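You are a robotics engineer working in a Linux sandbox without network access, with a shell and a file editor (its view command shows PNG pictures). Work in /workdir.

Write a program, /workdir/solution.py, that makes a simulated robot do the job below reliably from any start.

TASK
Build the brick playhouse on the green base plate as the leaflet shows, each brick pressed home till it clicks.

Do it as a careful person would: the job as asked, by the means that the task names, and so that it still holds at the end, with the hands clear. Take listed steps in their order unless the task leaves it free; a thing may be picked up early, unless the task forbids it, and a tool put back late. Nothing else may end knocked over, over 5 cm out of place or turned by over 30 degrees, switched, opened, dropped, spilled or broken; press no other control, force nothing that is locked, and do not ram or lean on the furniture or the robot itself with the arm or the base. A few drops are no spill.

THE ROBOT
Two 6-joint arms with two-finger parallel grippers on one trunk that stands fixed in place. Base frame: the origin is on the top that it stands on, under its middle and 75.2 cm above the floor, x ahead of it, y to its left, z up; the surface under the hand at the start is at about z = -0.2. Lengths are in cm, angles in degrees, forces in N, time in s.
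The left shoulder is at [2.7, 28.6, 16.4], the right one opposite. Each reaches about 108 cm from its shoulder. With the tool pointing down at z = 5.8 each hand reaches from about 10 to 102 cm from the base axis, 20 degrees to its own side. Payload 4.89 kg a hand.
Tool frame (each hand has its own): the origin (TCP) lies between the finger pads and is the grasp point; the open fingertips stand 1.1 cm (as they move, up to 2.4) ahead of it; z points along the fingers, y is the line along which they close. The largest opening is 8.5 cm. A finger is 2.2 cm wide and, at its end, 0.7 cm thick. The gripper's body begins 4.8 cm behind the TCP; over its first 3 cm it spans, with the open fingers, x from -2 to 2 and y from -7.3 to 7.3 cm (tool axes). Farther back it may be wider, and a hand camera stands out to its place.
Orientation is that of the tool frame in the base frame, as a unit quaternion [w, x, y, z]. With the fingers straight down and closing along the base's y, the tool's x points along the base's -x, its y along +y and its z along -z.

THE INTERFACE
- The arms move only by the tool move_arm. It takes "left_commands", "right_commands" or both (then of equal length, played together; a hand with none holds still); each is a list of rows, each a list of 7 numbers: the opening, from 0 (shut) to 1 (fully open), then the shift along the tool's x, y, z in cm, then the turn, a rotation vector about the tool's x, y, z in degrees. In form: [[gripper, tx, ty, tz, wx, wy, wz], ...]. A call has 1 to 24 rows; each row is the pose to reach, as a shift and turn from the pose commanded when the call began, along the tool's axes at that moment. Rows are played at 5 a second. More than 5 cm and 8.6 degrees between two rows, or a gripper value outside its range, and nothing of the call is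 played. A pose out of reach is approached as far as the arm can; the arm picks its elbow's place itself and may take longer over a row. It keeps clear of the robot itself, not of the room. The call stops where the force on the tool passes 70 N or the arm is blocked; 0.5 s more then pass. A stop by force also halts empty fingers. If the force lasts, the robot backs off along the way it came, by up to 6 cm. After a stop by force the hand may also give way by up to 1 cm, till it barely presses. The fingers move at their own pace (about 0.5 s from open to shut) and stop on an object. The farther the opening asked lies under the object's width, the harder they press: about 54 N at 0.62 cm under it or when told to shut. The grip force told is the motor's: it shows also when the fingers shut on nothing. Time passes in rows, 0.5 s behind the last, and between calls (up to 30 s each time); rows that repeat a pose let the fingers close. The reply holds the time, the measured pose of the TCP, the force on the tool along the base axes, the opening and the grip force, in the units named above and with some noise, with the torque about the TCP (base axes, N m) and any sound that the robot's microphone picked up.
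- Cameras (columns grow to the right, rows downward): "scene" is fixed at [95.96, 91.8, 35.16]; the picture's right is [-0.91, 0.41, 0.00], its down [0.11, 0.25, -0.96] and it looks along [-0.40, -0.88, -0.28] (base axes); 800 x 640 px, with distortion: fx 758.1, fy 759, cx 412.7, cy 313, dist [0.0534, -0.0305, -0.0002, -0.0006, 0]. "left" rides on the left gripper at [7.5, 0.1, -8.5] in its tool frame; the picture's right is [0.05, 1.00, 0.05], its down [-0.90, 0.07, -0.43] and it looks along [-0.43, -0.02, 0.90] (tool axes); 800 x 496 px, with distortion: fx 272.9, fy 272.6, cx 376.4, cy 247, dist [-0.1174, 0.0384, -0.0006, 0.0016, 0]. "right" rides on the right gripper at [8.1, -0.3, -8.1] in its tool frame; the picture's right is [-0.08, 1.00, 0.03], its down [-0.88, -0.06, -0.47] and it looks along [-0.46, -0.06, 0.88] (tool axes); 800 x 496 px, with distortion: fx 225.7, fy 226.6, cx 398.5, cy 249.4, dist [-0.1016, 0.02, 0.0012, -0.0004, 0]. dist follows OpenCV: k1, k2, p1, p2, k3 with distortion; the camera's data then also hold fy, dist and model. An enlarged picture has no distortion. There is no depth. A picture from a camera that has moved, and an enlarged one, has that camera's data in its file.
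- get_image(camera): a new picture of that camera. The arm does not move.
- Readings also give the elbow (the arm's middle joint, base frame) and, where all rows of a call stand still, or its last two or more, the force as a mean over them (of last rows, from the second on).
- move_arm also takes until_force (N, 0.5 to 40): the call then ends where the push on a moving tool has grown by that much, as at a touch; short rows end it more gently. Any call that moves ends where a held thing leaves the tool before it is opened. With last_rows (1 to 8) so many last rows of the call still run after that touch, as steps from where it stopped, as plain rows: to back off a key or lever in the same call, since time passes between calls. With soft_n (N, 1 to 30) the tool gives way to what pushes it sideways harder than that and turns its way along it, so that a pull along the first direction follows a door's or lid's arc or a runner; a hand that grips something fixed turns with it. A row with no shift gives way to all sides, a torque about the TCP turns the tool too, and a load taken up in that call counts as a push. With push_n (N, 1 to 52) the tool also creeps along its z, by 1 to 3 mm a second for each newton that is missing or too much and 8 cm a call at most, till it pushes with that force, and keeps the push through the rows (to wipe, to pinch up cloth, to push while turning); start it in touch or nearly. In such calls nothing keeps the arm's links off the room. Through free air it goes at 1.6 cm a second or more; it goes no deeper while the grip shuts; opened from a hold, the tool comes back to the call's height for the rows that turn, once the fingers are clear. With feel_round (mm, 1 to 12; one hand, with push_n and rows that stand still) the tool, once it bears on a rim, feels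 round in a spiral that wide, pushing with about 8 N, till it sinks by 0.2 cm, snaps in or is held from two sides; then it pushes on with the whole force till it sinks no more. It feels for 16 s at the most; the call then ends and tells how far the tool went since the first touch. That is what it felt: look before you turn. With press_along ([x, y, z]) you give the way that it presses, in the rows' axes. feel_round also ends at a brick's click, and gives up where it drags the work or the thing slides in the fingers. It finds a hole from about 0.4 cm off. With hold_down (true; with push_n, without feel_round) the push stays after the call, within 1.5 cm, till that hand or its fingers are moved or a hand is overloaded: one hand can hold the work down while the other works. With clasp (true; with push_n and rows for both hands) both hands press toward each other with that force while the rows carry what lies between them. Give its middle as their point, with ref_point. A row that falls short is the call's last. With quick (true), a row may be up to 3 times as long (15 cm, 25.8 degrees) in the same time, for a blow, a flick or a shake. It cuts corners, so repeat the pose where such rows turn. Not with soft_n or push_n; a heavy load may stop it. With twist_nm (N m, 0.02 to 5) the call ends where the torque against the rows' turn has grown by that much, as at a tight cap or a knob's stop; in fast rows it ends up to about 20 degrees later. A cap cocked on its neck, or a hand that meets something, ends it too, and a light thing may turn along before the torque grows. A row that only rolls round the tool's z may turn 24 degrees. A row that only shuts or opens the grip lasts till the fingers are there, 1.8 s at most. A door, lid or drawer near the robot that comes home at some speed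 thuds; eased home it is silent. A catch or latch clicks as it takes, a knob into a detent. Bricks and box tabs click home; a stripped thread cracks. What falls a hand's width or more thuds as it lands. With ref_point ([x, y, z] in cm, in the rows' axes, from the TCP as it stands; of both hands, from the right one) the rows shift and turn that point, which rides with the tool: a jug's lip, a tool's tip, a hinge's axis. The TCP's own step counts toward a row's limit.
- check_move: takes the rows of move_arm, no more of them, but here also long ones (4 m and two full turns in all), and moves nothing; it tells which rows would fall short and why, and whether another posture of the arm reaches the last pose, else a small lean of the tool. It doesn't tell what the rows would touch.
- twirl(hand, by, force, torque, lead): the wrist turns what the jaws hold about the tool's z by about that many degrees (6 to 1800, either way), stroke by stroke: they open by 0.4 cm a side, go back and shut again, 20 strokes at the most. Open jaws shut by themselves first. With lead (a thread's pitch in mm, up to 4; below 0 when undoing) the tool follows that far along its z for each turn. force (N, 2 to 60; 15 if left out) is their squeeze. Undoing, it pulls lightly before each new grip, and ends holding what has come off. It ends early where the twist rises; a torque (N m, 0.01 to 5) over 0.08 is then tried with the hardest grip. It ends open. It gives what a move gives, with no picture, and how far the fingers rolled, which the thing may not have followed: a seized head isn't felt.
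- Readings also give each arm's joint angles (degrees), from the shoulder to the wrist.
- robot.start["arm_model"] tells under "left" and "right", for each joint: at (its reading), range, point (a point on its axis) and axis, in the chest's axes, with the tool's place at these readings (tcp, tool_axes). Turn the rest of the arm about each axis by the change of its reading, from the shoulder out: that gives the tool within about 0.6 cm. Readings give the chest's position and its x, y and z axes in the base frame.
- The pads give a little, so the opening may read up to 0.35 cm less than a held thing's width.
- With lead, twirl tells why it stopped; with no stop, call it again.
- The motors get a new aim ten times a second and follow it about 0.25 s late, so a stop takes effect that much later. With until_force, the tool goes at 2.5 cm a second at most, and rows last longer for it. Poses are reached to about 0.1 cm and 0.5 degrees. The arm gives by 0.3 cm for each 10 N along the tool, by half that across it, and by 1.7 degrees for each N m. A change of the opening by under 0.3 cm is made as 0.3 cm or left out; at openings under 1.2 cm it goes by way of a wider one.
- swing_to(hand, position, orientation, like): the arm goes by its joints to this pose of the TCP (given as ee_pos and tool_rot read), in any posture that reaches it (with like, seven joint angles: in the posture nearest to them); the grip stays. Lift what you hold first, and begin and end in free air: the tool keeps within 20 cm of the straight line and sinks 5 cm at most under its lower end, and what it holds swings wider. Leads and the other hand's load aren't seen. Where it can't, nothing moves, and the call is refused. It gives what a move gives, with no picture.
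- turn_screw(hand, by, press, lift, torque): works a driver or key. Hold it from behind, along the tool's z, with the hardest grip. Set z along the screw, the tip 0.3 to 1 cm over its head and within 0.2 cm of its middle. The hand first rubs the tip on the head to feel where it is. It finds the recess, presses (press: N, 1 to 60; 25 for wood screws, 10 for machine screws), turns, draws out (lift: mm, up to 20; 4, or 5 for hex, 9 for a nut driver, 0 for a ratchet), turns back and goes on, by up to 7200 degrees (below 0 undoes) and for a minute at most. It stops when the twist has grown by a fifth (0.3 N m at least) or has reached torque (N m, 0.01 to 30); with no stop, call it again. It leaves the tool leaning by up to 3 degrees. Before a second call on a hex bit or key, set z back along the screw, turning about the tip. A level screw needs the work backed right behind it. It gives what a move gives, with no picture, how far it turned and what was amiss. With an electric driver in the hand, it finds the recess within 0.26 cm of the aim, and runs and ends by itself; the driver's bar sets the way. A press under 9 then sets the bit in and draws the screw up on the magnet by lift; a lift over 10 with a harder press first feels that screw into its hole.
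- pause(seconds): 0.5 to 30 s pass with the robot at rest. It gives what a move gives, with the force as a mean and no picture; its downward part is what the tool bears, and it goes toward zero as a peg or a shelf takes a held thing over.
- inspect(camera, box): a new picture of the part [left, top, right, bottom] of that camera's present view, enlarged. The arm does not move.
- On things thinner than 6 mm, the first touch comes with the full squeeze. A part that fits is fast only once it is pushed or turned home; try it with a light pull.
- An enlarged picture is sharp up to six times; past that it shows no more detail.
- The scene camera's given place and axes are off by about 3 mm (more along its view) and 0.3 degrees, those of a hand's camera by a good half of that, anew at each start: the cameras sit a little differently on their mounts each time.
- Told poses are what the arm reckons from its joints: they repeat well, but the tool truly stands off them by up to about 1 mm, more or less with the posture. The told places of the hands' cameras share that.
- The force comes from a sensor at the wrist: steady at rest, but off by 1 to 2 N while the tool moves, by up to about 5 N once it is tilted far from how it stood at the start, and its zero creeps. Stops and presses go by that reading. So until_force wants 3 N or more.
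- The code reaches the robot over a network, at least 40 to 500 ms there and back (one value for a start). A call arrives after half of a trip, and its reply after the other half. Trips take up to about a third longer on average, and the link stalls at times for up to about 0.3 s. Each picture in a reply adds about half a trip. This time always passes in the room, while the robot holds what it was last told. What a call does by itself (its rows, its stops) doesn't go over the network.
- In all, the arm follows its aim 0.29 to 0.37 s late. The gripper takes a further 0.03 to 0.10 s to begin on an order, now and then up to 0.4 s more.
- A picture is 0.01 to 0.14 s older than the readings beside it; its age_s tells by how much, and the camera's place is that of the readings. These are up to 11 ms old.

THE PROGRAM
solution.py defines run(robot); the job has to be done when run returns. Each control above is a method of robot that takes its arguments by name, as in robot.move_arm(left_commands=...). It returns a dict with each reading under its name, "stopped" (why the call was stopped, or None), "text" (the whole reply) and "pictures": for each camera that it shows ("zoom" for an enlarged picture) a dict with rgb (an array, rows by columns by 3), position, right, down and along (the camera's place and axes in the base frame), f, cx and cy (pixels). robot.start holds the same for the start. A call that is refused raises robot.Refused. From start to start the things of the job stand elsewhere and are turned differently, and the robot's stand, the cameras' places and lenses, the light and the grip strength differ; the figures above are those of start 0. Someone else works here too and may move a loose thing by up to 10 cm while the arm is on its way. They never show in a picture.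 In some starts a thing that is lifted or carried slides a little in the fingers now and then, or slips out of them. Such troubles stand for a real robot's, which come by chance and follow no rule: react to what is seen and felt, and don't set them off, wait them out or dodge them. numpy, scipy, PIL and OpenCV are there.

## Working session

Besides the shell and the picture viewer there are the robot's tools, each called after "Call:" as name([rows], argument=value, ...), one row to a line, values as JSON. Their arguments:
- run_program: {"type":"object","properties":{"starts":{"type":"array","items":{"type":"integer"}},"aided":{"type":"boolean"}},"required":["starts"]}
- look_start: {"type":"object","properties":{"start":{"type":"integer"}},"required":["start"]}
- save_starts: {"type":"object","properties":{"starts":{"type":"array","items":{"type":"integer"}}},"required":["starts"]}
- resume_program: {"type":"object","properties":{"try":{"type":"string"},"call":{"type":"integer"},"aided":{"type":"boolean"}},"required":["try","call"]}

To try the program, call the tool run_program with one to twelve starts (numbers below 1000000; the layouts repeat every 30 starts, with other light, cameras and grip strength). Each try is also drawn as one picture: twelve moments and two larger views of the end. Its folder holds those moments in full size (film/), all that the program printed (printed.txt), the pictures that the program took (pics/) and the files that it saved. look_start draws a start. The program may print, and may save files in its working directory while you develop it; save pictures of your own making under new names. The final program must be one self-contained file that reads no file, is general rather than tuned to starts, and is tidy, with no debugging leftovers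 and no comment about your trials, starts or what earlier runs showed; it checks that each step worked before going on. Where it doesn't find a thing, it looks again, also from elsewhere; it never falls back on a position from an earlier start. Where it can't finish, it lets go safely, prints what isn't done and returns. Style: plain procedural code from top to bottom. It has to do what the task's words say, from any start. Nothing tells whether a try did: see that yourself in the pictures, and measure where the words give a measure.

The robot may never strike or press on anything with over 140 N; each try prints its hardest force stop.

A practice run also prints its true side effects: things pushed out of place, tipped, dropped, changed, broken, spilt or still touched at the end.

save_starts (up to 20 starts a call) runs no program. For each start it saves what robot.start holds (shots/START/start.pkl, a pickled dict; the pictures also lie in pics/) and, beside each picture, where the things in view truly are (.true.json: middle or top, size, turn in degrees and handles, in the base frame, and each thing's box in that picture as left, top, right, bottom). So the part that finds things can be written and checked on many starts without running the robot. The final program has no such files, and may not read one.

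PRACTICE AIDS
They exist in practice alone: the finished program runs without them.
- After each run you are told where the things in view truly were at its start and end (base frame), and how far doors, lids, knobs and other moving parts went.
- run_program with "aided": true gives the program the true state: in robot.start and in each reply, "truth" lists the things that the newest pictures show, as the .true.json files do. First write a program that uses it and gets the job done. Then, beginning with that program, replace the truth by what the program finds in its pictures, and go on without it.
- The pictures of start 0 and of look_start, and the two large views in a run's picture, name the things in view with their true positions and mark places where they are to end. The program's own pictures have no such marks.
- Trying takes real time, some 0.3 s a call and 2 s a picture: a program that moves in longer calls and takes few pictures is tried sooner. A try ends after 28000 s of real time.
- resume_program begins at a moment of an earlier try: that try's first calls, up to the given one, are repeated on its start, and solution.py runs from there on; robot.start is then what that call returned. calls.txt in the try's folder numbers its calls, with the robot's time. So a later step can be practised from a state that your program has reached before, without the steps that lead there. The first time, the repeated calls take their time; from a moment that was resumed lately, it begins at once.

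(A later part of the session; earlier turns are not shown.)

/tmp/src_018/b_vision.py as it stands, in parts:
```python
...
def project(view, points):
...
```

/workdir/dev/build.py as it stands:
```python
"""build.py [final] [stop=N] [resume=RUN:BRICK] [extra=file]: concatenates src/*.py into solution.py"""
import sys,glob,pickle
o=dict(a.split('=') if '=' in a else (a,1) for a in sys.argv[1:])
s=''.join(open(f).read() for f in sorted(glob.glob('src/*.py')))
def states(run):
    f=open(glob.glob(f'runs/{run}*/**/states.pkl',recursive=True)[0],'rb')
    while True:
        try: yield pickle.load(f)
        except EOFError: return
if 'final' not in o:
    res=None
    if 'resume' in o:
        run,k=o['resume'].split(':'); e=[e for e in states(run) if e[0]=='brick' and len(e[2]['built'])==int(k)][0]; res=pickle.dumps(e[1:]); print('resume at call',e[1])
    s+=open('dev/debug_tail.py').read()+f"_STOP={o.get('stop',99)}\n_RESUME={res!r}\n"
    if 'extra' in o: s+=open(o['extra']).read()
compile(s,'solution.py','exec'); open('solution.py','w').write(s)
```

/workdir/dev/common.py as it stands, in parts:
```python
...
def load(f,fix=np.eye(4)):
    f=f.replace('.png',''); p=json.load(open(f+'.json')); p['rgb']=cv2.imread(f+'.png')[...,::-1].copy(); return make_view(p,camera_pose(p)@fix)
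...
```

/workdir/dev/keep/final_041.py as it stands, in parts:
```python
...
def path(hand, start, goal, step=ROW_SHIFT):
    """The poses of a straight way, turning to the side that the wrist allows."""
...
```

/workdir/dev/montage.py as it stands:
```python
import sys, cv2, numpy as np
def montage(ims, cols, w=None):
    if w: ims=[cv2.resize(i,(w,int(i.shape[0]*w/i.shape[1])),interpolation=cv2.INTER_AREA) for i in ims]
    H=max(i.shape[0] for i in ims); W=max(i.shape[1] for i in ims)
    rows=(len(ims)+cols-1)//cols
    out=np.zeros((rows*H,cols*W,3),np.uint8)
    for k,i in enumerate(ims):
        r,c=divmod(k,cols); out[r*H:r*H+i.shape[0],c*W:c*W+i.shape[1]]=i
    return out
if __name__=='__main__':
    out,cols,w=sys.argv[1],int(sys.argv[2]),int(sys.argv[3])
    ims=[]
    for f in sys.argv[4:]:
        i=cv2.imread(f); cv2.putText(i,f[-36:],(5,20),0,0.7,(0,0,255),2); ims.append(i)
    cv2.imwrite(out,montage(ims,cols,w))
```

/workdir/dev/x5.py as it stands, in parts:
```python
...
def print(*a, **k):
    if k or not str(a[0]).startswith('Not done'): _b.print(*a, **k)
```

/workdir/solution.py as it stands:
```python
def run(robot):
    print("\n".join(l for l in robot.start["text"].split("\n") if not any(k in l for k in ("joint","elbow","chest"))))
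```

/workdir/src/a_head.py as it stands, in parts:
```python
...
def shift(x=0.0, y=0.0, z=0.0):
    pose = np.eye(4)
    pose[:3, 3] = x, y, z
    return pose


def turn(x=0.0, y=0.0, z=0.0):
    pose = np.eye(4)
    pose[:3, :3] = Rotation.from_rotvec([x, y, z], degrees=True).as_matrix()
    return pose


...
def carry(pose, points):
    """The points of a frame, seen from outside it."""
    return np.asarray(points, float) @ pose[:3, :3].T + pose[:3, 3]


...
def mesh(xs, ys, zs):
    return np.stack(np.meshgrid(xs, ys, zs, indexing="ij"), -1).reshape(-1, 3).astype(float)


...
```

Call:
resume_program(try="041_start90027", call=157)

```text
start 90027: the program ran to its end; ended at 276 s after 0 calls; force stops 1, the hardest at 98 N; side effects: house is still touched; picture: runs/042_start90027/film.png
truly, at the start (base frame, cm): green base plate middle [48.5, 10.7, 0.1], turned -79.0 degrees; brown two-by-four brick middle [55.7, 36.3, 1.5], turned 4.0 degrees; brown two-by-four brick middle [42.5, -21.3, 1.5], turned -147.0 degrees; brown two-by-four brick middle [57.3, 49.9, 1.5], turned -49.0 degrees; white one-by-two window frame middle [66.7, -39.3, 1.7], turned -77.0 degrees; yellow two-by-four brick middle [35.8, 33.0, 1.5], turned -71.0 degrees; yellow two-by-four brick middle [43.9, 43.2, 1.5], turned -171.0 degrees; yellow two-by-two brick middle [49.6, 51.8, 1.5], turned -50.0 degrees; yellow two-by-two brick middle [38.2, -11.9, 1.5], turned -7.0 degrees; yellow two-by-four brick middle [45.3, -11.8, 1.5], turned -19.0 degrees; yellow two-by-four brick middle [56.6, -34.8, 1.5], turned 33.0 degrees; yellow two-by-six brick middle [40.4, 52.1, 1.5], turned -168.0 degrees; red three-by-three sloped brick middle [65.2, -14.1,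 1.5], turned -62.0 degrees; red three-by-three sloped brick middle [54.5, -10.6, 1.5], turned 174.0 degrees; red three-by-three sloped brick middle [61.4, -26.5, 1.5], turned 81.0 degrees; red three-by-three sloped brick middle [56.0, -18.8, 1.5], turned 56.0 degrees
truly, at the end (base frame, cm): green base plate middle [39.2, 10.6, 0.1], turned -80.0 degrees; brown two-by-four brick middle [41.1, 9.3, 1.4], turned -170.0 degrees; brown two-by-four brick middle [42.2, 3.0, 1.4], turned 10.0 degrees; brown two-by-four brick middle [36.9, 5.3, 1.4], turned -80.0 degrees; white one-by-two window frame middle [66.7, -39.3, 1.7], turned -77.0 degrees; yellow two-by-four brick middle [35.8, 33.0, 1.5], turned -71.0 degrees; yellow two-by-four brick middle [43.9, 43.2, 1.5], turned -171.0 degrees; yellow two-by-two brick middle [49.6, 51.8, 1.5], turned -50.0 degrees; yellow two-by-two brick middle [38.2, -11.9, 1.5], turned -7.0 degrees; yellow two-by-four brick middle [45.3, -11.8, 1.5], turned -19.0 degrees; yellow two-by-four brick middle [56.6, -34.8, 1.5], turned 33.0 degrees; yellow two-by-six brick middle [40.4, 52.1, 1.5], turned -168.0 degrees; red three-by-three sloped brick middle [65.2, -14.1, 1.5], turned -62.0 degrees; red three-by-three sloped brick middle [54.5, -10.6, 1.5], turned 174.0 degrees; red three-by-three sloped brick middle [61.4, -26.5, 1.5], turned 81.0 degrees; red three-by-three sloped brick middle [56.0, -18.8, 1.5], turned 56.0 degrees
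time: 276.2
left_ee_pos: [40.8, 9.33, 4.94]
left_tool_rot: [0.002, 0.996, 0.085, 0.004]
left_force: [-0.2, -0.3, 0.4]
left_mean force: [-0.24, -0.29, 0.56]
left_torque: [0.06, 0.05, 0.01]
left_finger_gap: 0.0
left_gripper_force: 16.5
right_ee_pos: [35.98, -38.94, 32.04]
right_tool_rot: [0.002, 0.002, 1.0, 0.0]
right_force: [0.4, 0.8, 0.6]
right_mean force: [0.3, 0.71, 0.43]
right_torque: [-0.12, 0.08, -0.01]
right_finger_gap: 8.52
right_gripper_force: 0.0
stops so far: 1, the hardest at 98 N
```

Call:
resume_program(try="041_start90027", call=155)

```text
start 90027: the program ran to its end; ended at 273 s after 0 calls; force stops 0; side effects: house is still touched; picture: runs/043_start90027/film.png
truly, at the start (base frame, cm): green base plate middle [48.5, 10.7, 0.1], turned -79.0 degrees; brown two-by-four brick middle [55.7, 36.3, 1.5], turned 4.0 degrees; brown two-by-four brick middle [42.5, -21.3, 1.5], turned -147.0 degrees; brown two-by-four brick middle [57.3, 49.9, 1.5], turned -49.0 degrees; white one-by-two window frame middle [66.7, -39.3, 1.7], turned -77.0 degrees; yellow two-by-four brick middle [35.8, 33.0, 1.5], turned -71.0 degrees; yellow two-by-four brick middle [43.9, 43.2, 1.5], turned -171.0 degrees; yellow two-by-two brick middle [49.6, 51.8, 1.5], turned -50.0 degrees; yellow two-by-two brick middle [38.2, -11.9, 1.5], turned -7.0 degrees; yellow two-by-four brick middle [45.3, -11.8, 1.5], turned -19.0 degrees; yellow two-by-four brick middle [56.6, -34.8, 1.5], turned 33.0 degrees; yellow two-by-six brick middle [40.4, 52.1, 1.5], turned -168.0 degrees; red three-by-three sloped brick middle [65.2, -14.1, 1.5], turned -62.0 degrees; red three-by-three sloped brick middle [54.5, -10.6, 1.5], turned 174.0 degrees; red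 three-by-three sloped brick middle [61.4, -26.5, 1.5], turned 81.0 degrees; red three-by-three sloped brick middle [56.0, -18.8, 1.5], turned 56.0 degrees
truly, at the end (base frame, cm): green base plate middle [39.1, 10.6, 0.1], turned -80.0 degrees; brown two-by-four brick middle [41.0, 9.3, 1.8], turned -170.0 degrees; brown two-by-four brick middle [42.0, 2.9, 1.4], turned 10.0 degrees; brown two-by-four brick middle [36.7, 5.3, 1.4], turned -80.0 degrees; white one-by-two window frame middle [66.7, -39.3, 1.7], turned -77.0 degrees; yellow two-by-four brick middle [35.8, 33.0, 1.5], turned -71.0 degrees; yellow two-by-four brick middle [43.9, 43.2, 1.5], turned -171.0 degrees; yellow two-by-two brick middle [49.6, 51.8, 1.5], turned -50.0 degrees; yellow two-by-two brick middle [38.2, -11.9, 1.5], turned -7.0 degrees; yellow two-by-four brick middle [45.3, -11.8, 1.5], turned -19.0 degrees; yellow two-by-four brick middle [56.6, -34.8, 1.5], turned 33.0 degrees; yellow two-by-six brick middle [40.4, 52.1, 1.5], turned -168.0 degrees; red three-by-three sloped brick middle [65.2, -14.1, 1.5], turned -62.0 degrees; red three-by-three sloped brick middle [54.5, -10.6, 1.5], turned 174.0 degrees; red three-by-three sloped brick middle [61.4, -26.5, 1.5], turned 81.0 degrees; red three-by-three sloped brick middle [56.0, -18.8, 1.5], turned 56.0 degrees
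time: 273.4
left_ee_pos: [40.79, 9.27, 5.32]
left_tool_rot: [0.001, 0.996, 0.086, 0.003]
left_force: [-3.3, 1.8, 45.3]
left_torque: [-0.01, 0.22, 0.02]
left_finger_gap: 0.0
left_gripper_force: 12.4
right_ee_pos: [35.98, -38.94, 32.04]
right_tool_rot: [0.002, 0.002, 1.0, 0.0]
right_force: [0.2, 0.8, 0.3]
right_torque: [-0.11, 0.04, -0.02]
right_finger_gap: 8.52
right_gripper_force: 0.2
```

Call:
resume_program(try="041_start90027", call=156)

```text
start 90027: the program ran to its end; ended at 275 s after 0 calls; force stops 1, the hardest at 98 N; side effects: house is still touched; picture: runs/044_start90027/film.png
truly, at the start (base frame, cm): green base plate middle [48.5, 10.7, 0.1], turned -79.0 degrees; brown two-by-four brick middle [55.7, 36.3, 1.5], turned 4.0 degrees; brown two-by-four brick middle [42.5, -21.3, 1.5], turned -147.0 degrees; brown two-by-four brick middle [57.3, 49.9, 1.5], turned -49.0 degrees; white one-by-two window frame middle [66.7, -39.3, 1.7], turned -77.0 degrees; yellow two-by-four brick middle [35.8, 33.0, 1.5], turned -71.0 degrees; yellow two-by-four brick middle [43.9, 43.2, 1.5], turned -171.0 degrees; yellow two-by-two brick middle [49.6, 51.8, 1.5], turned -50.0 degrees; yellow two-by-two brick middle [38.2, -11.9, 1.5], turned -7.0 degrees; yellow two-by-four brick middle [45.3, -11.8, 1.5], turned -19.0 degrees; yellow two-by-four brick middle [56.6, -34.8, 1.5], turned 33.0 degrees; yellow two-by-six brick middle [40.4, 52.1, 1.5], turned -168.0 degrees; red three-by-three sloped brick middle [65.2, -14.1, 1.5], turned -62.0 degrees; red three-by-three sloped brick middle [54.5, -10.6, 1.5], turned 174.0 degrees; red three-by-three sloped brick middle [61.4, -26.5, 1.5], turned 81.0 degrees; red three-by-three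 sloped brick middle [56.0, -18.8, 1.5], turned 56.0 degrees
truly, at the end (base frame, cm): green base plate middle [39.2, 10.6, 0.1], turned -80.0 degrees; brown two-by-four brick middle [41.1, 9.3, 1.4], turned -170.0 degrees; brown two-by-four brick middle [42.2, 3.0, 1.4], turned 10.0 degrees; brown two-by-four brick middle [36.9, 5.3, 1.4], turned -80.0 degrees; white one-by-two window frame middle [66.7, -39.3, 1.7], turned -77.0 degrees; yellow two-by-four brick middle [35.8, 33.0, 1.5], turned -71.0 degrees; yellow two-by-four brick middle [43.9, 43.2, 1.5], turned -171.0 degrees; yellow two-by-two brick middle [49.6, 51.8, 1.5], turned -50.0 degrees; yellow two-by-two brick middle [38.2, -11.9, 1.5], turned -7.0 degrees; yellow two-by-four brick middle [45.3, -11.8, 1.5], turned -19.0 degrees; yellow two-by-four brick middle [56.6, -34.8, 1.5], turned 33.0 degrees; yellow two-by-six brick middle [40.4, 52.1, 1.5], turned -168.0 degrees; red three-by-three sloped brick middle [65.2, -14.1, 1.5], turned -62.0 degrees; red three-by-three sloped brick middle [54.5, -10.6, 1.5], turned 174.0 degrees; red three-by-three sloped brick middle [61.4, -26.5, 1.5], turned 81.0 degrees; red three-by-three sloped brick middle [56.0, -18.8, 1.5], turned 56.0 degrees
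time: 275.1
left_ee_pos: [40.79, 9.33, 4.94]
left_tool_rot: [0.0, 0.996, 0.085, 0.003]
left_force: [-0.7, 0.0, 1.4]
left_torque: [0.04, 0.05, 0.02]
left_finger_gap: 0.0
left_gripper_force: 16.9
right_ee_pos: [35.99, -38.94, 32.03]
right_tool_rot: [0.002, 0.002, 1.0, 0.0]
right_force: [0.5, 0.7, 0.4]
right_torque: [-0.11, 0.09, -0.01]
right_finger_gap: 8.52
right_gripper_force: 0.2
heard: click
stops so far: 1, the hardest at 98 N
stopped in row 2 (left hand): the force on the tool passed its limit at 98 N (the readings are from after the stop); the commanded pose is now the measured one
```

```bash
cd /workdir && python3 dev/build.py final && md5sum solution.py dev/keep/final_041.py runs/041_start90027/solution.py; python3 - <<'E'
import glob,re,os
for d in sorted(glob.glob('runs/041_*')):
    L=[l.split() for l in open(d+'/calls.txt')]
    s=''.join(l[3][0] for l in L); segs=s.split('g')[2:]
    zs=sorted(int(os.path.basename(p).split('_')[0]) for p in glob.glob(d+'/pics/*zoom.png'))
    k=s.split('g')[1].count('i'); odd=[]; picks=0
    for t in segs:
        if re.fullmatch('m{1,3}im{4,5}',t): picks+=1
        elif not re.fullmatch('(m{1,3}i){2,4}m{3,13}i(m{6,14}i)?(m{1,4}i|m{1,3})',t) and 'i' in t: odd.append(f"{zs[k]}-{zs[k+t.count('i')-1]}:"+re.sub('m+',lambda m:str(len(m[0])),t))
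        k+=t.count('i')
    print(d[5:],picks,odd)
E
```

```text
12d56ee8b475454772f791a214ae7d48  solution.py
12d56ee8b475454772f791a214ae7d48  dev/keep/final_041.py
12d56ee8b475454772f791a214ae7d48  runs/041_start90027/solution.py
041_start90000 20 ['86-91:4i1i1i', '94-100:1i4i', '459-461:4i1i', '495-499:2i1i1i4', '512-515:7i2i']
041_start90002 19 ['100-104:1i2i', '109-109:2i', '177-177:2i']
041_start90004 19 []
041_start90005 21 ['425-427:4i1i', '464-470:1i5i', '473-473:1i', '516-538:1i1i5i1i8i2i', '551-553:4i1i']
041_start90007 19 ['57-83:1ii1ii1ii1ii1ii1ii2i1i', '461-465:2i1i1i4', '477-479:6i1i']
041_start90011 19 ['554-558:2i1i1i4', '569-571:5i1i']
041_start90014 19 ['68-81:1ii1ii1ii2i', '356-359:1i2i', '363-363:2i', '574-596:2i1i1i5i1i7i1i']
041_start90016 19 ['454-473:1i4i11i1i']
041_start90020 20 ['58-81:1ii1ii1ii1ii1ii1ii2i', '467-469:4i1i']
041_start90023 21 ['66-89:1ii1ii1ii1ii1ii1ii2i', '187-187:2i', '484-488:2i1i1i4', '498-500:4i1i', '584-588:2i1i1i4', '598-600:4i1i', '614-616:4i1i1', '621-625:2i1i1i4', '636-638:5i1i', '651-653:4i1i']
041_start90024 19 ['105-126:1ii1ii1ii1ii1ii1ii2i']
041_start90027 19 []
```

```bash
cd /workdir && python3 - <<'E'
import sys,glob,os,cv2; sys.path.insert(0,'dev')
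from montage import montage
ims=[]
for s,a,b in [(90000,72,100),(90000,448,461),(90000,495,515),(90005,414,427),(90005,460,473),(90005,510,553),(90007,461,479),(90011,554,571),(90014,568,596),(90016,448,473),(90020,456,469),(90023,484,500),(90023,584,660)]:
    for p in sorted(glob.glob(f'runs/041_start{s}/pics/*zoom.png')):
        n=int(os.path.basename(p).split('_')[0])
        if a<=n<=b:
            i=cv2.resize(cv2.imread(p),(165,125),interpolation=cv2.INTER_AREA); cv2.putText(i,f'{s%100}:{n}',(3,14),0,0.5,(255,0,255),2); ims.append(i)
print(len(ims)); cv2.imwrite('dev/m2.png',montage(ims,9))
E
```

```text
76
```

View /workdir/dev/m2.png

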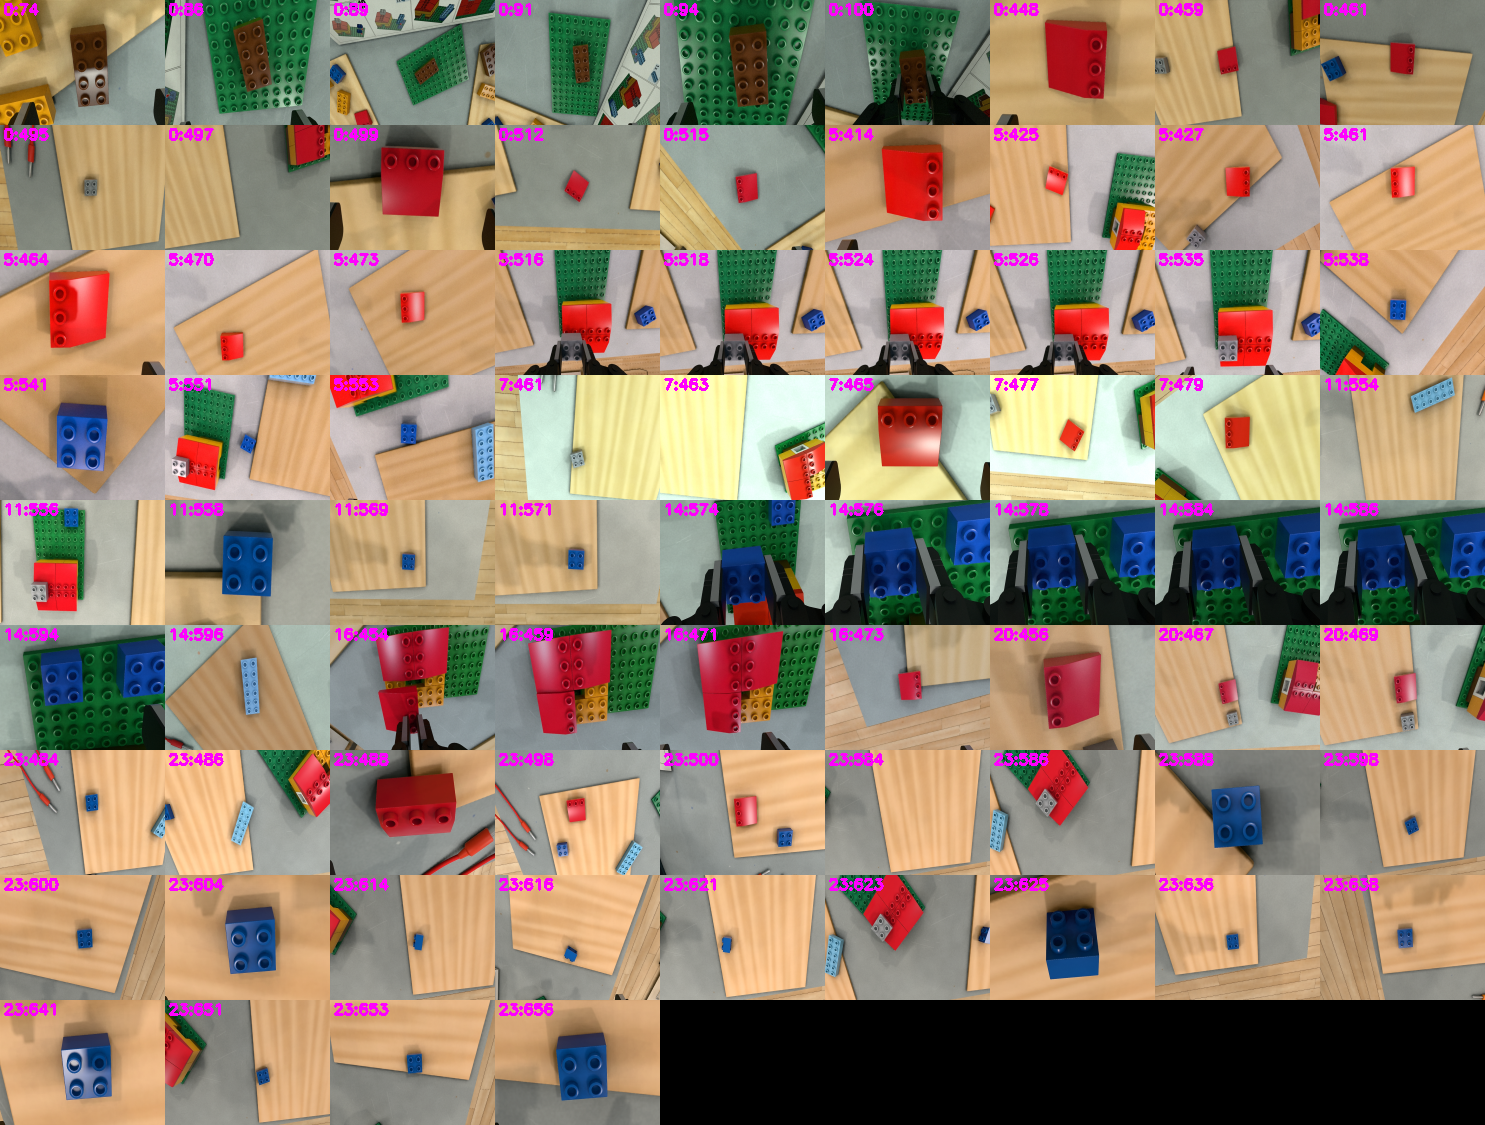

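```bash
cd /workdir && python3 - <<'E'
import sys; sys.path.insert(0,'dev')
from common import *
T={90000:((45.6,5.2,-73),(40.3,7.9,-74),.4),90007:((54.9,4.2,112),(56.8,10,111),.1),90011:((47.2,11.1,-178),(52,4.4,-179),-.1),90023:((48.5,5.2,43),(42.7,3.5,41),-.3),90027:((48.5,10.7,-79),(39.2,10.7,-82),.1)}
for s,(a,b,z) in T.items():
    out=[]
    for f in sorted(glob.glob(f'runs/041_start{s}/pics/*zoom.png'))[:7]+sorted(glob.glob(f'runs/041_start{s}/pics/*scene.png'))[2:3]:
        v=load(f); im=v['rgb'].astype(int); g=(im[...,1]>im[...,0]*1.25+5)&(im[...,1]>im[...,2]*1.15+5); r=[]
        for x,y,t in (a,b):
            u=project(v,carry(shift(x,y,z)@turn(z=t),mesh(np.linspace(-9,9,19),np.linspace(-6,6,13),[.1]))).round().astype(int); u=u[((u>=0)&(u<g.shape[::-1])).all(1)]
            r.append(g[u[:,1],u[:,0]].mean())
        out.append(f"{os.path.basename(f)[:5]}:{'start' if r[0]>r[1] else 'END'}(cam z {v['pose'][2,3]:.0f})")
    print(s,*out)
E
md5sum solution.py; python3 -c "import ast;ast.parse(open('solution.py').read())"; grep -n -E "open\(|pickle|imwrite|truth" solution.py
```

```text
90000 005_z:start(cam z 37) 007_z:start(cam z 37) 010_z:start(cam z 27) 014_z:start(cam z 27) 017_z:start(cam z 27) 025_z:END(cam z 27) 029_z:END(cam z 27) 072_s:END(cam z 43)
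90007 005_z:start(cam z 38) 007_z:start(cam z 38) 010_z:start(cam z 28) 014_z:start(cam z 28) 017_z:start(cam z 28) 025_z:END(cam z 27) 029_z:END(cam z 27) 047_s:END(cam z 52)
90011 005_z:start(cam z 37) 007_z:start(cam z 37) 010_z:start(cam z 27) 014_z:start(cam z 27) 017_z:start(cam z 27) 025_z:END(cam z 27) 029_z:END(cam z 27) 070_s:END(cam z 50)
90023 005_z:start(cam z 37) 007_z:start(cam z 37) 010_z:start(cam z 27) 014_z:start(cam z 27) 017_z:start(cam z 27) 025_z:END(cam z 27) 029_z:END(cam z 27) 047_s:END(cam z 38)
90027 004_z:start(cam z 37) 007_z:start(cam z 37) 010_z:start(cam z 27) 014_z:start(cam z 27) 017_z:start(cam z 27) 022_z:END(cam z 37) 024_z:END(cam z 37) 091_s:END(cam z 49)
12d56ee8b475454772f791a214ae7d48  solution.py
```

```bash
cd /workdir && sed -n 12,17p runs/041_start90011/calls.txt && cat > solution.py <<'E'
def run(robot):
    print(robot.start["left_ee_pos"], robot.start["left_force"], robot.start["right_ee_pos"], robot.start["stopped"])
E
```

```text
12 22.0 s move_arm
13 22.1 s inspect
14 24.8 s move_arm
15 28.4 s move_arm
16 29.6 s move_arm
17 33.0 s move_arm
```

Call:
resume_program(try="041_start90011", call=14)

```text
start 90011: the program ran to its end; ended at 25 s after 0 calls; force stops 0; side effects: none; picture: runs/045_start90011/film.png
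truly, at the start (base frame, cm): green base plate middle [47.2, 11.1, -0.1], turned -178.0 degrees; brown two-by-four brick middle [53.0, -38.2, 1.4], turned 81.0 degrees; brown two-by-four brick middle [48.6, -14.4, 1.4], turned 121.0 degrees; brown two-by-four brick middle [67.2, 48.6, 1.4], turned 103.0 degrees; white one-by-two window frame middle [65.9, -19.3, 2.3], turned 68.0 degrees; yellow two-by-four brick middle [60.6, 49.1, 1.4], turned -56.0 degrees; yellow two-by-four brick middle [63.5, 31.1, 1.4], turned 117.0 degrees; yellow two-by-two brick middle [39.5, -10.1, 1.4], turned 63.0 degrees; yellow two-by-two brick middle [68.4, 40.3, 1.4], turned 100.0 degrees; yellow two-by-four brick middle [42.8, -22.3, 1.4], turned -74.0 degrees; yellow two-by-four brick middle [52.1, 50.0, 1.4], turned 14.0 degrees; yellow two-by-six brick middle [57.9, 40.1, 1.4], turned -5.0 degrees; red three-by-three sloped brick middle [60.1, -15.2, 1.4], turned -165.0 degrees; red three-by-three sloped brick middle [55.0, -28.7, 1.4], turned 24.0 degrees; red three-by-three sloped brick middle [43.2, -39.2, 1.1], turned 33.0 degrees; red three-by-three sloped brick middle [56.5, -21.9, 1.4], turned -12.0 degrees
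truly, at the end (base frame, cm): green base plate middle [51.4, 4.2, -0.1], turned -178.0 degrees; brown two-by-four brick middle [53.0, -38.2, 1.4], turned 81.0 degrees; brown two-by-four brick middle [48.6, -14.4, 1.4], turned 121.0 degrees; brown two-by-four brick middle [67.2, 48.6, 1.4], turned 103.0 degrees; white one-by-two window frame middle [65.9, -19.3, 2.3], turned 68.0 degrees; yellow two-by-four brick middle [60.6, 49.1, 1.4], turned -56.0 degrees; yellow two-by-four brick middle [63.5, 31.1, 1.4], turned 117.0 degrees; yellow two-by-two brick middle [39.5, -10.1, 1.4], turned 63.0 degrees; yellow two-by-two brick middle [68.4, 40.3, 1.4], turned 100.0 degrees; yellow two-by-four brick middle [42.8, -22.3, 1.4], turned -74.0 degrees; yellow two-by-four brick middle [52.1, 50.0, 1.4], turned 14.0 degrees; yellow two-by-six brick middle [57.9, 40.1, 1.4], turned -5.0 degrees; red three-by-three sloped brick middle [60.1, -15.2, 1.4], turned -165.0 degrees; red three-by-three sloped brick middle [55.0, -28.7, 1.4], turned 24.0 degrees; red three-by-three sloped brick middle [43.2, -39.2, 1.1], turned 33.0 degrees; red three-by-three sloped brick middle [56.5, -21.9, 1.4], turned -12.0 degrees
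[46.75, 10.27, 4.06] [0.0, -0.2, 0.3] [36.01, -38.92, 31.95] None
```

```bash
cd /workdir && cp dev/keep/final_041.py solution.py && md5sum solution.py runs/041_start90000/solution.py
```

```text
12d56ee8b475454772f791a214ae7d48  solution.py
12d56ee8b475454772f791a214ae7d48  runs/041_start90000/solution.py
```

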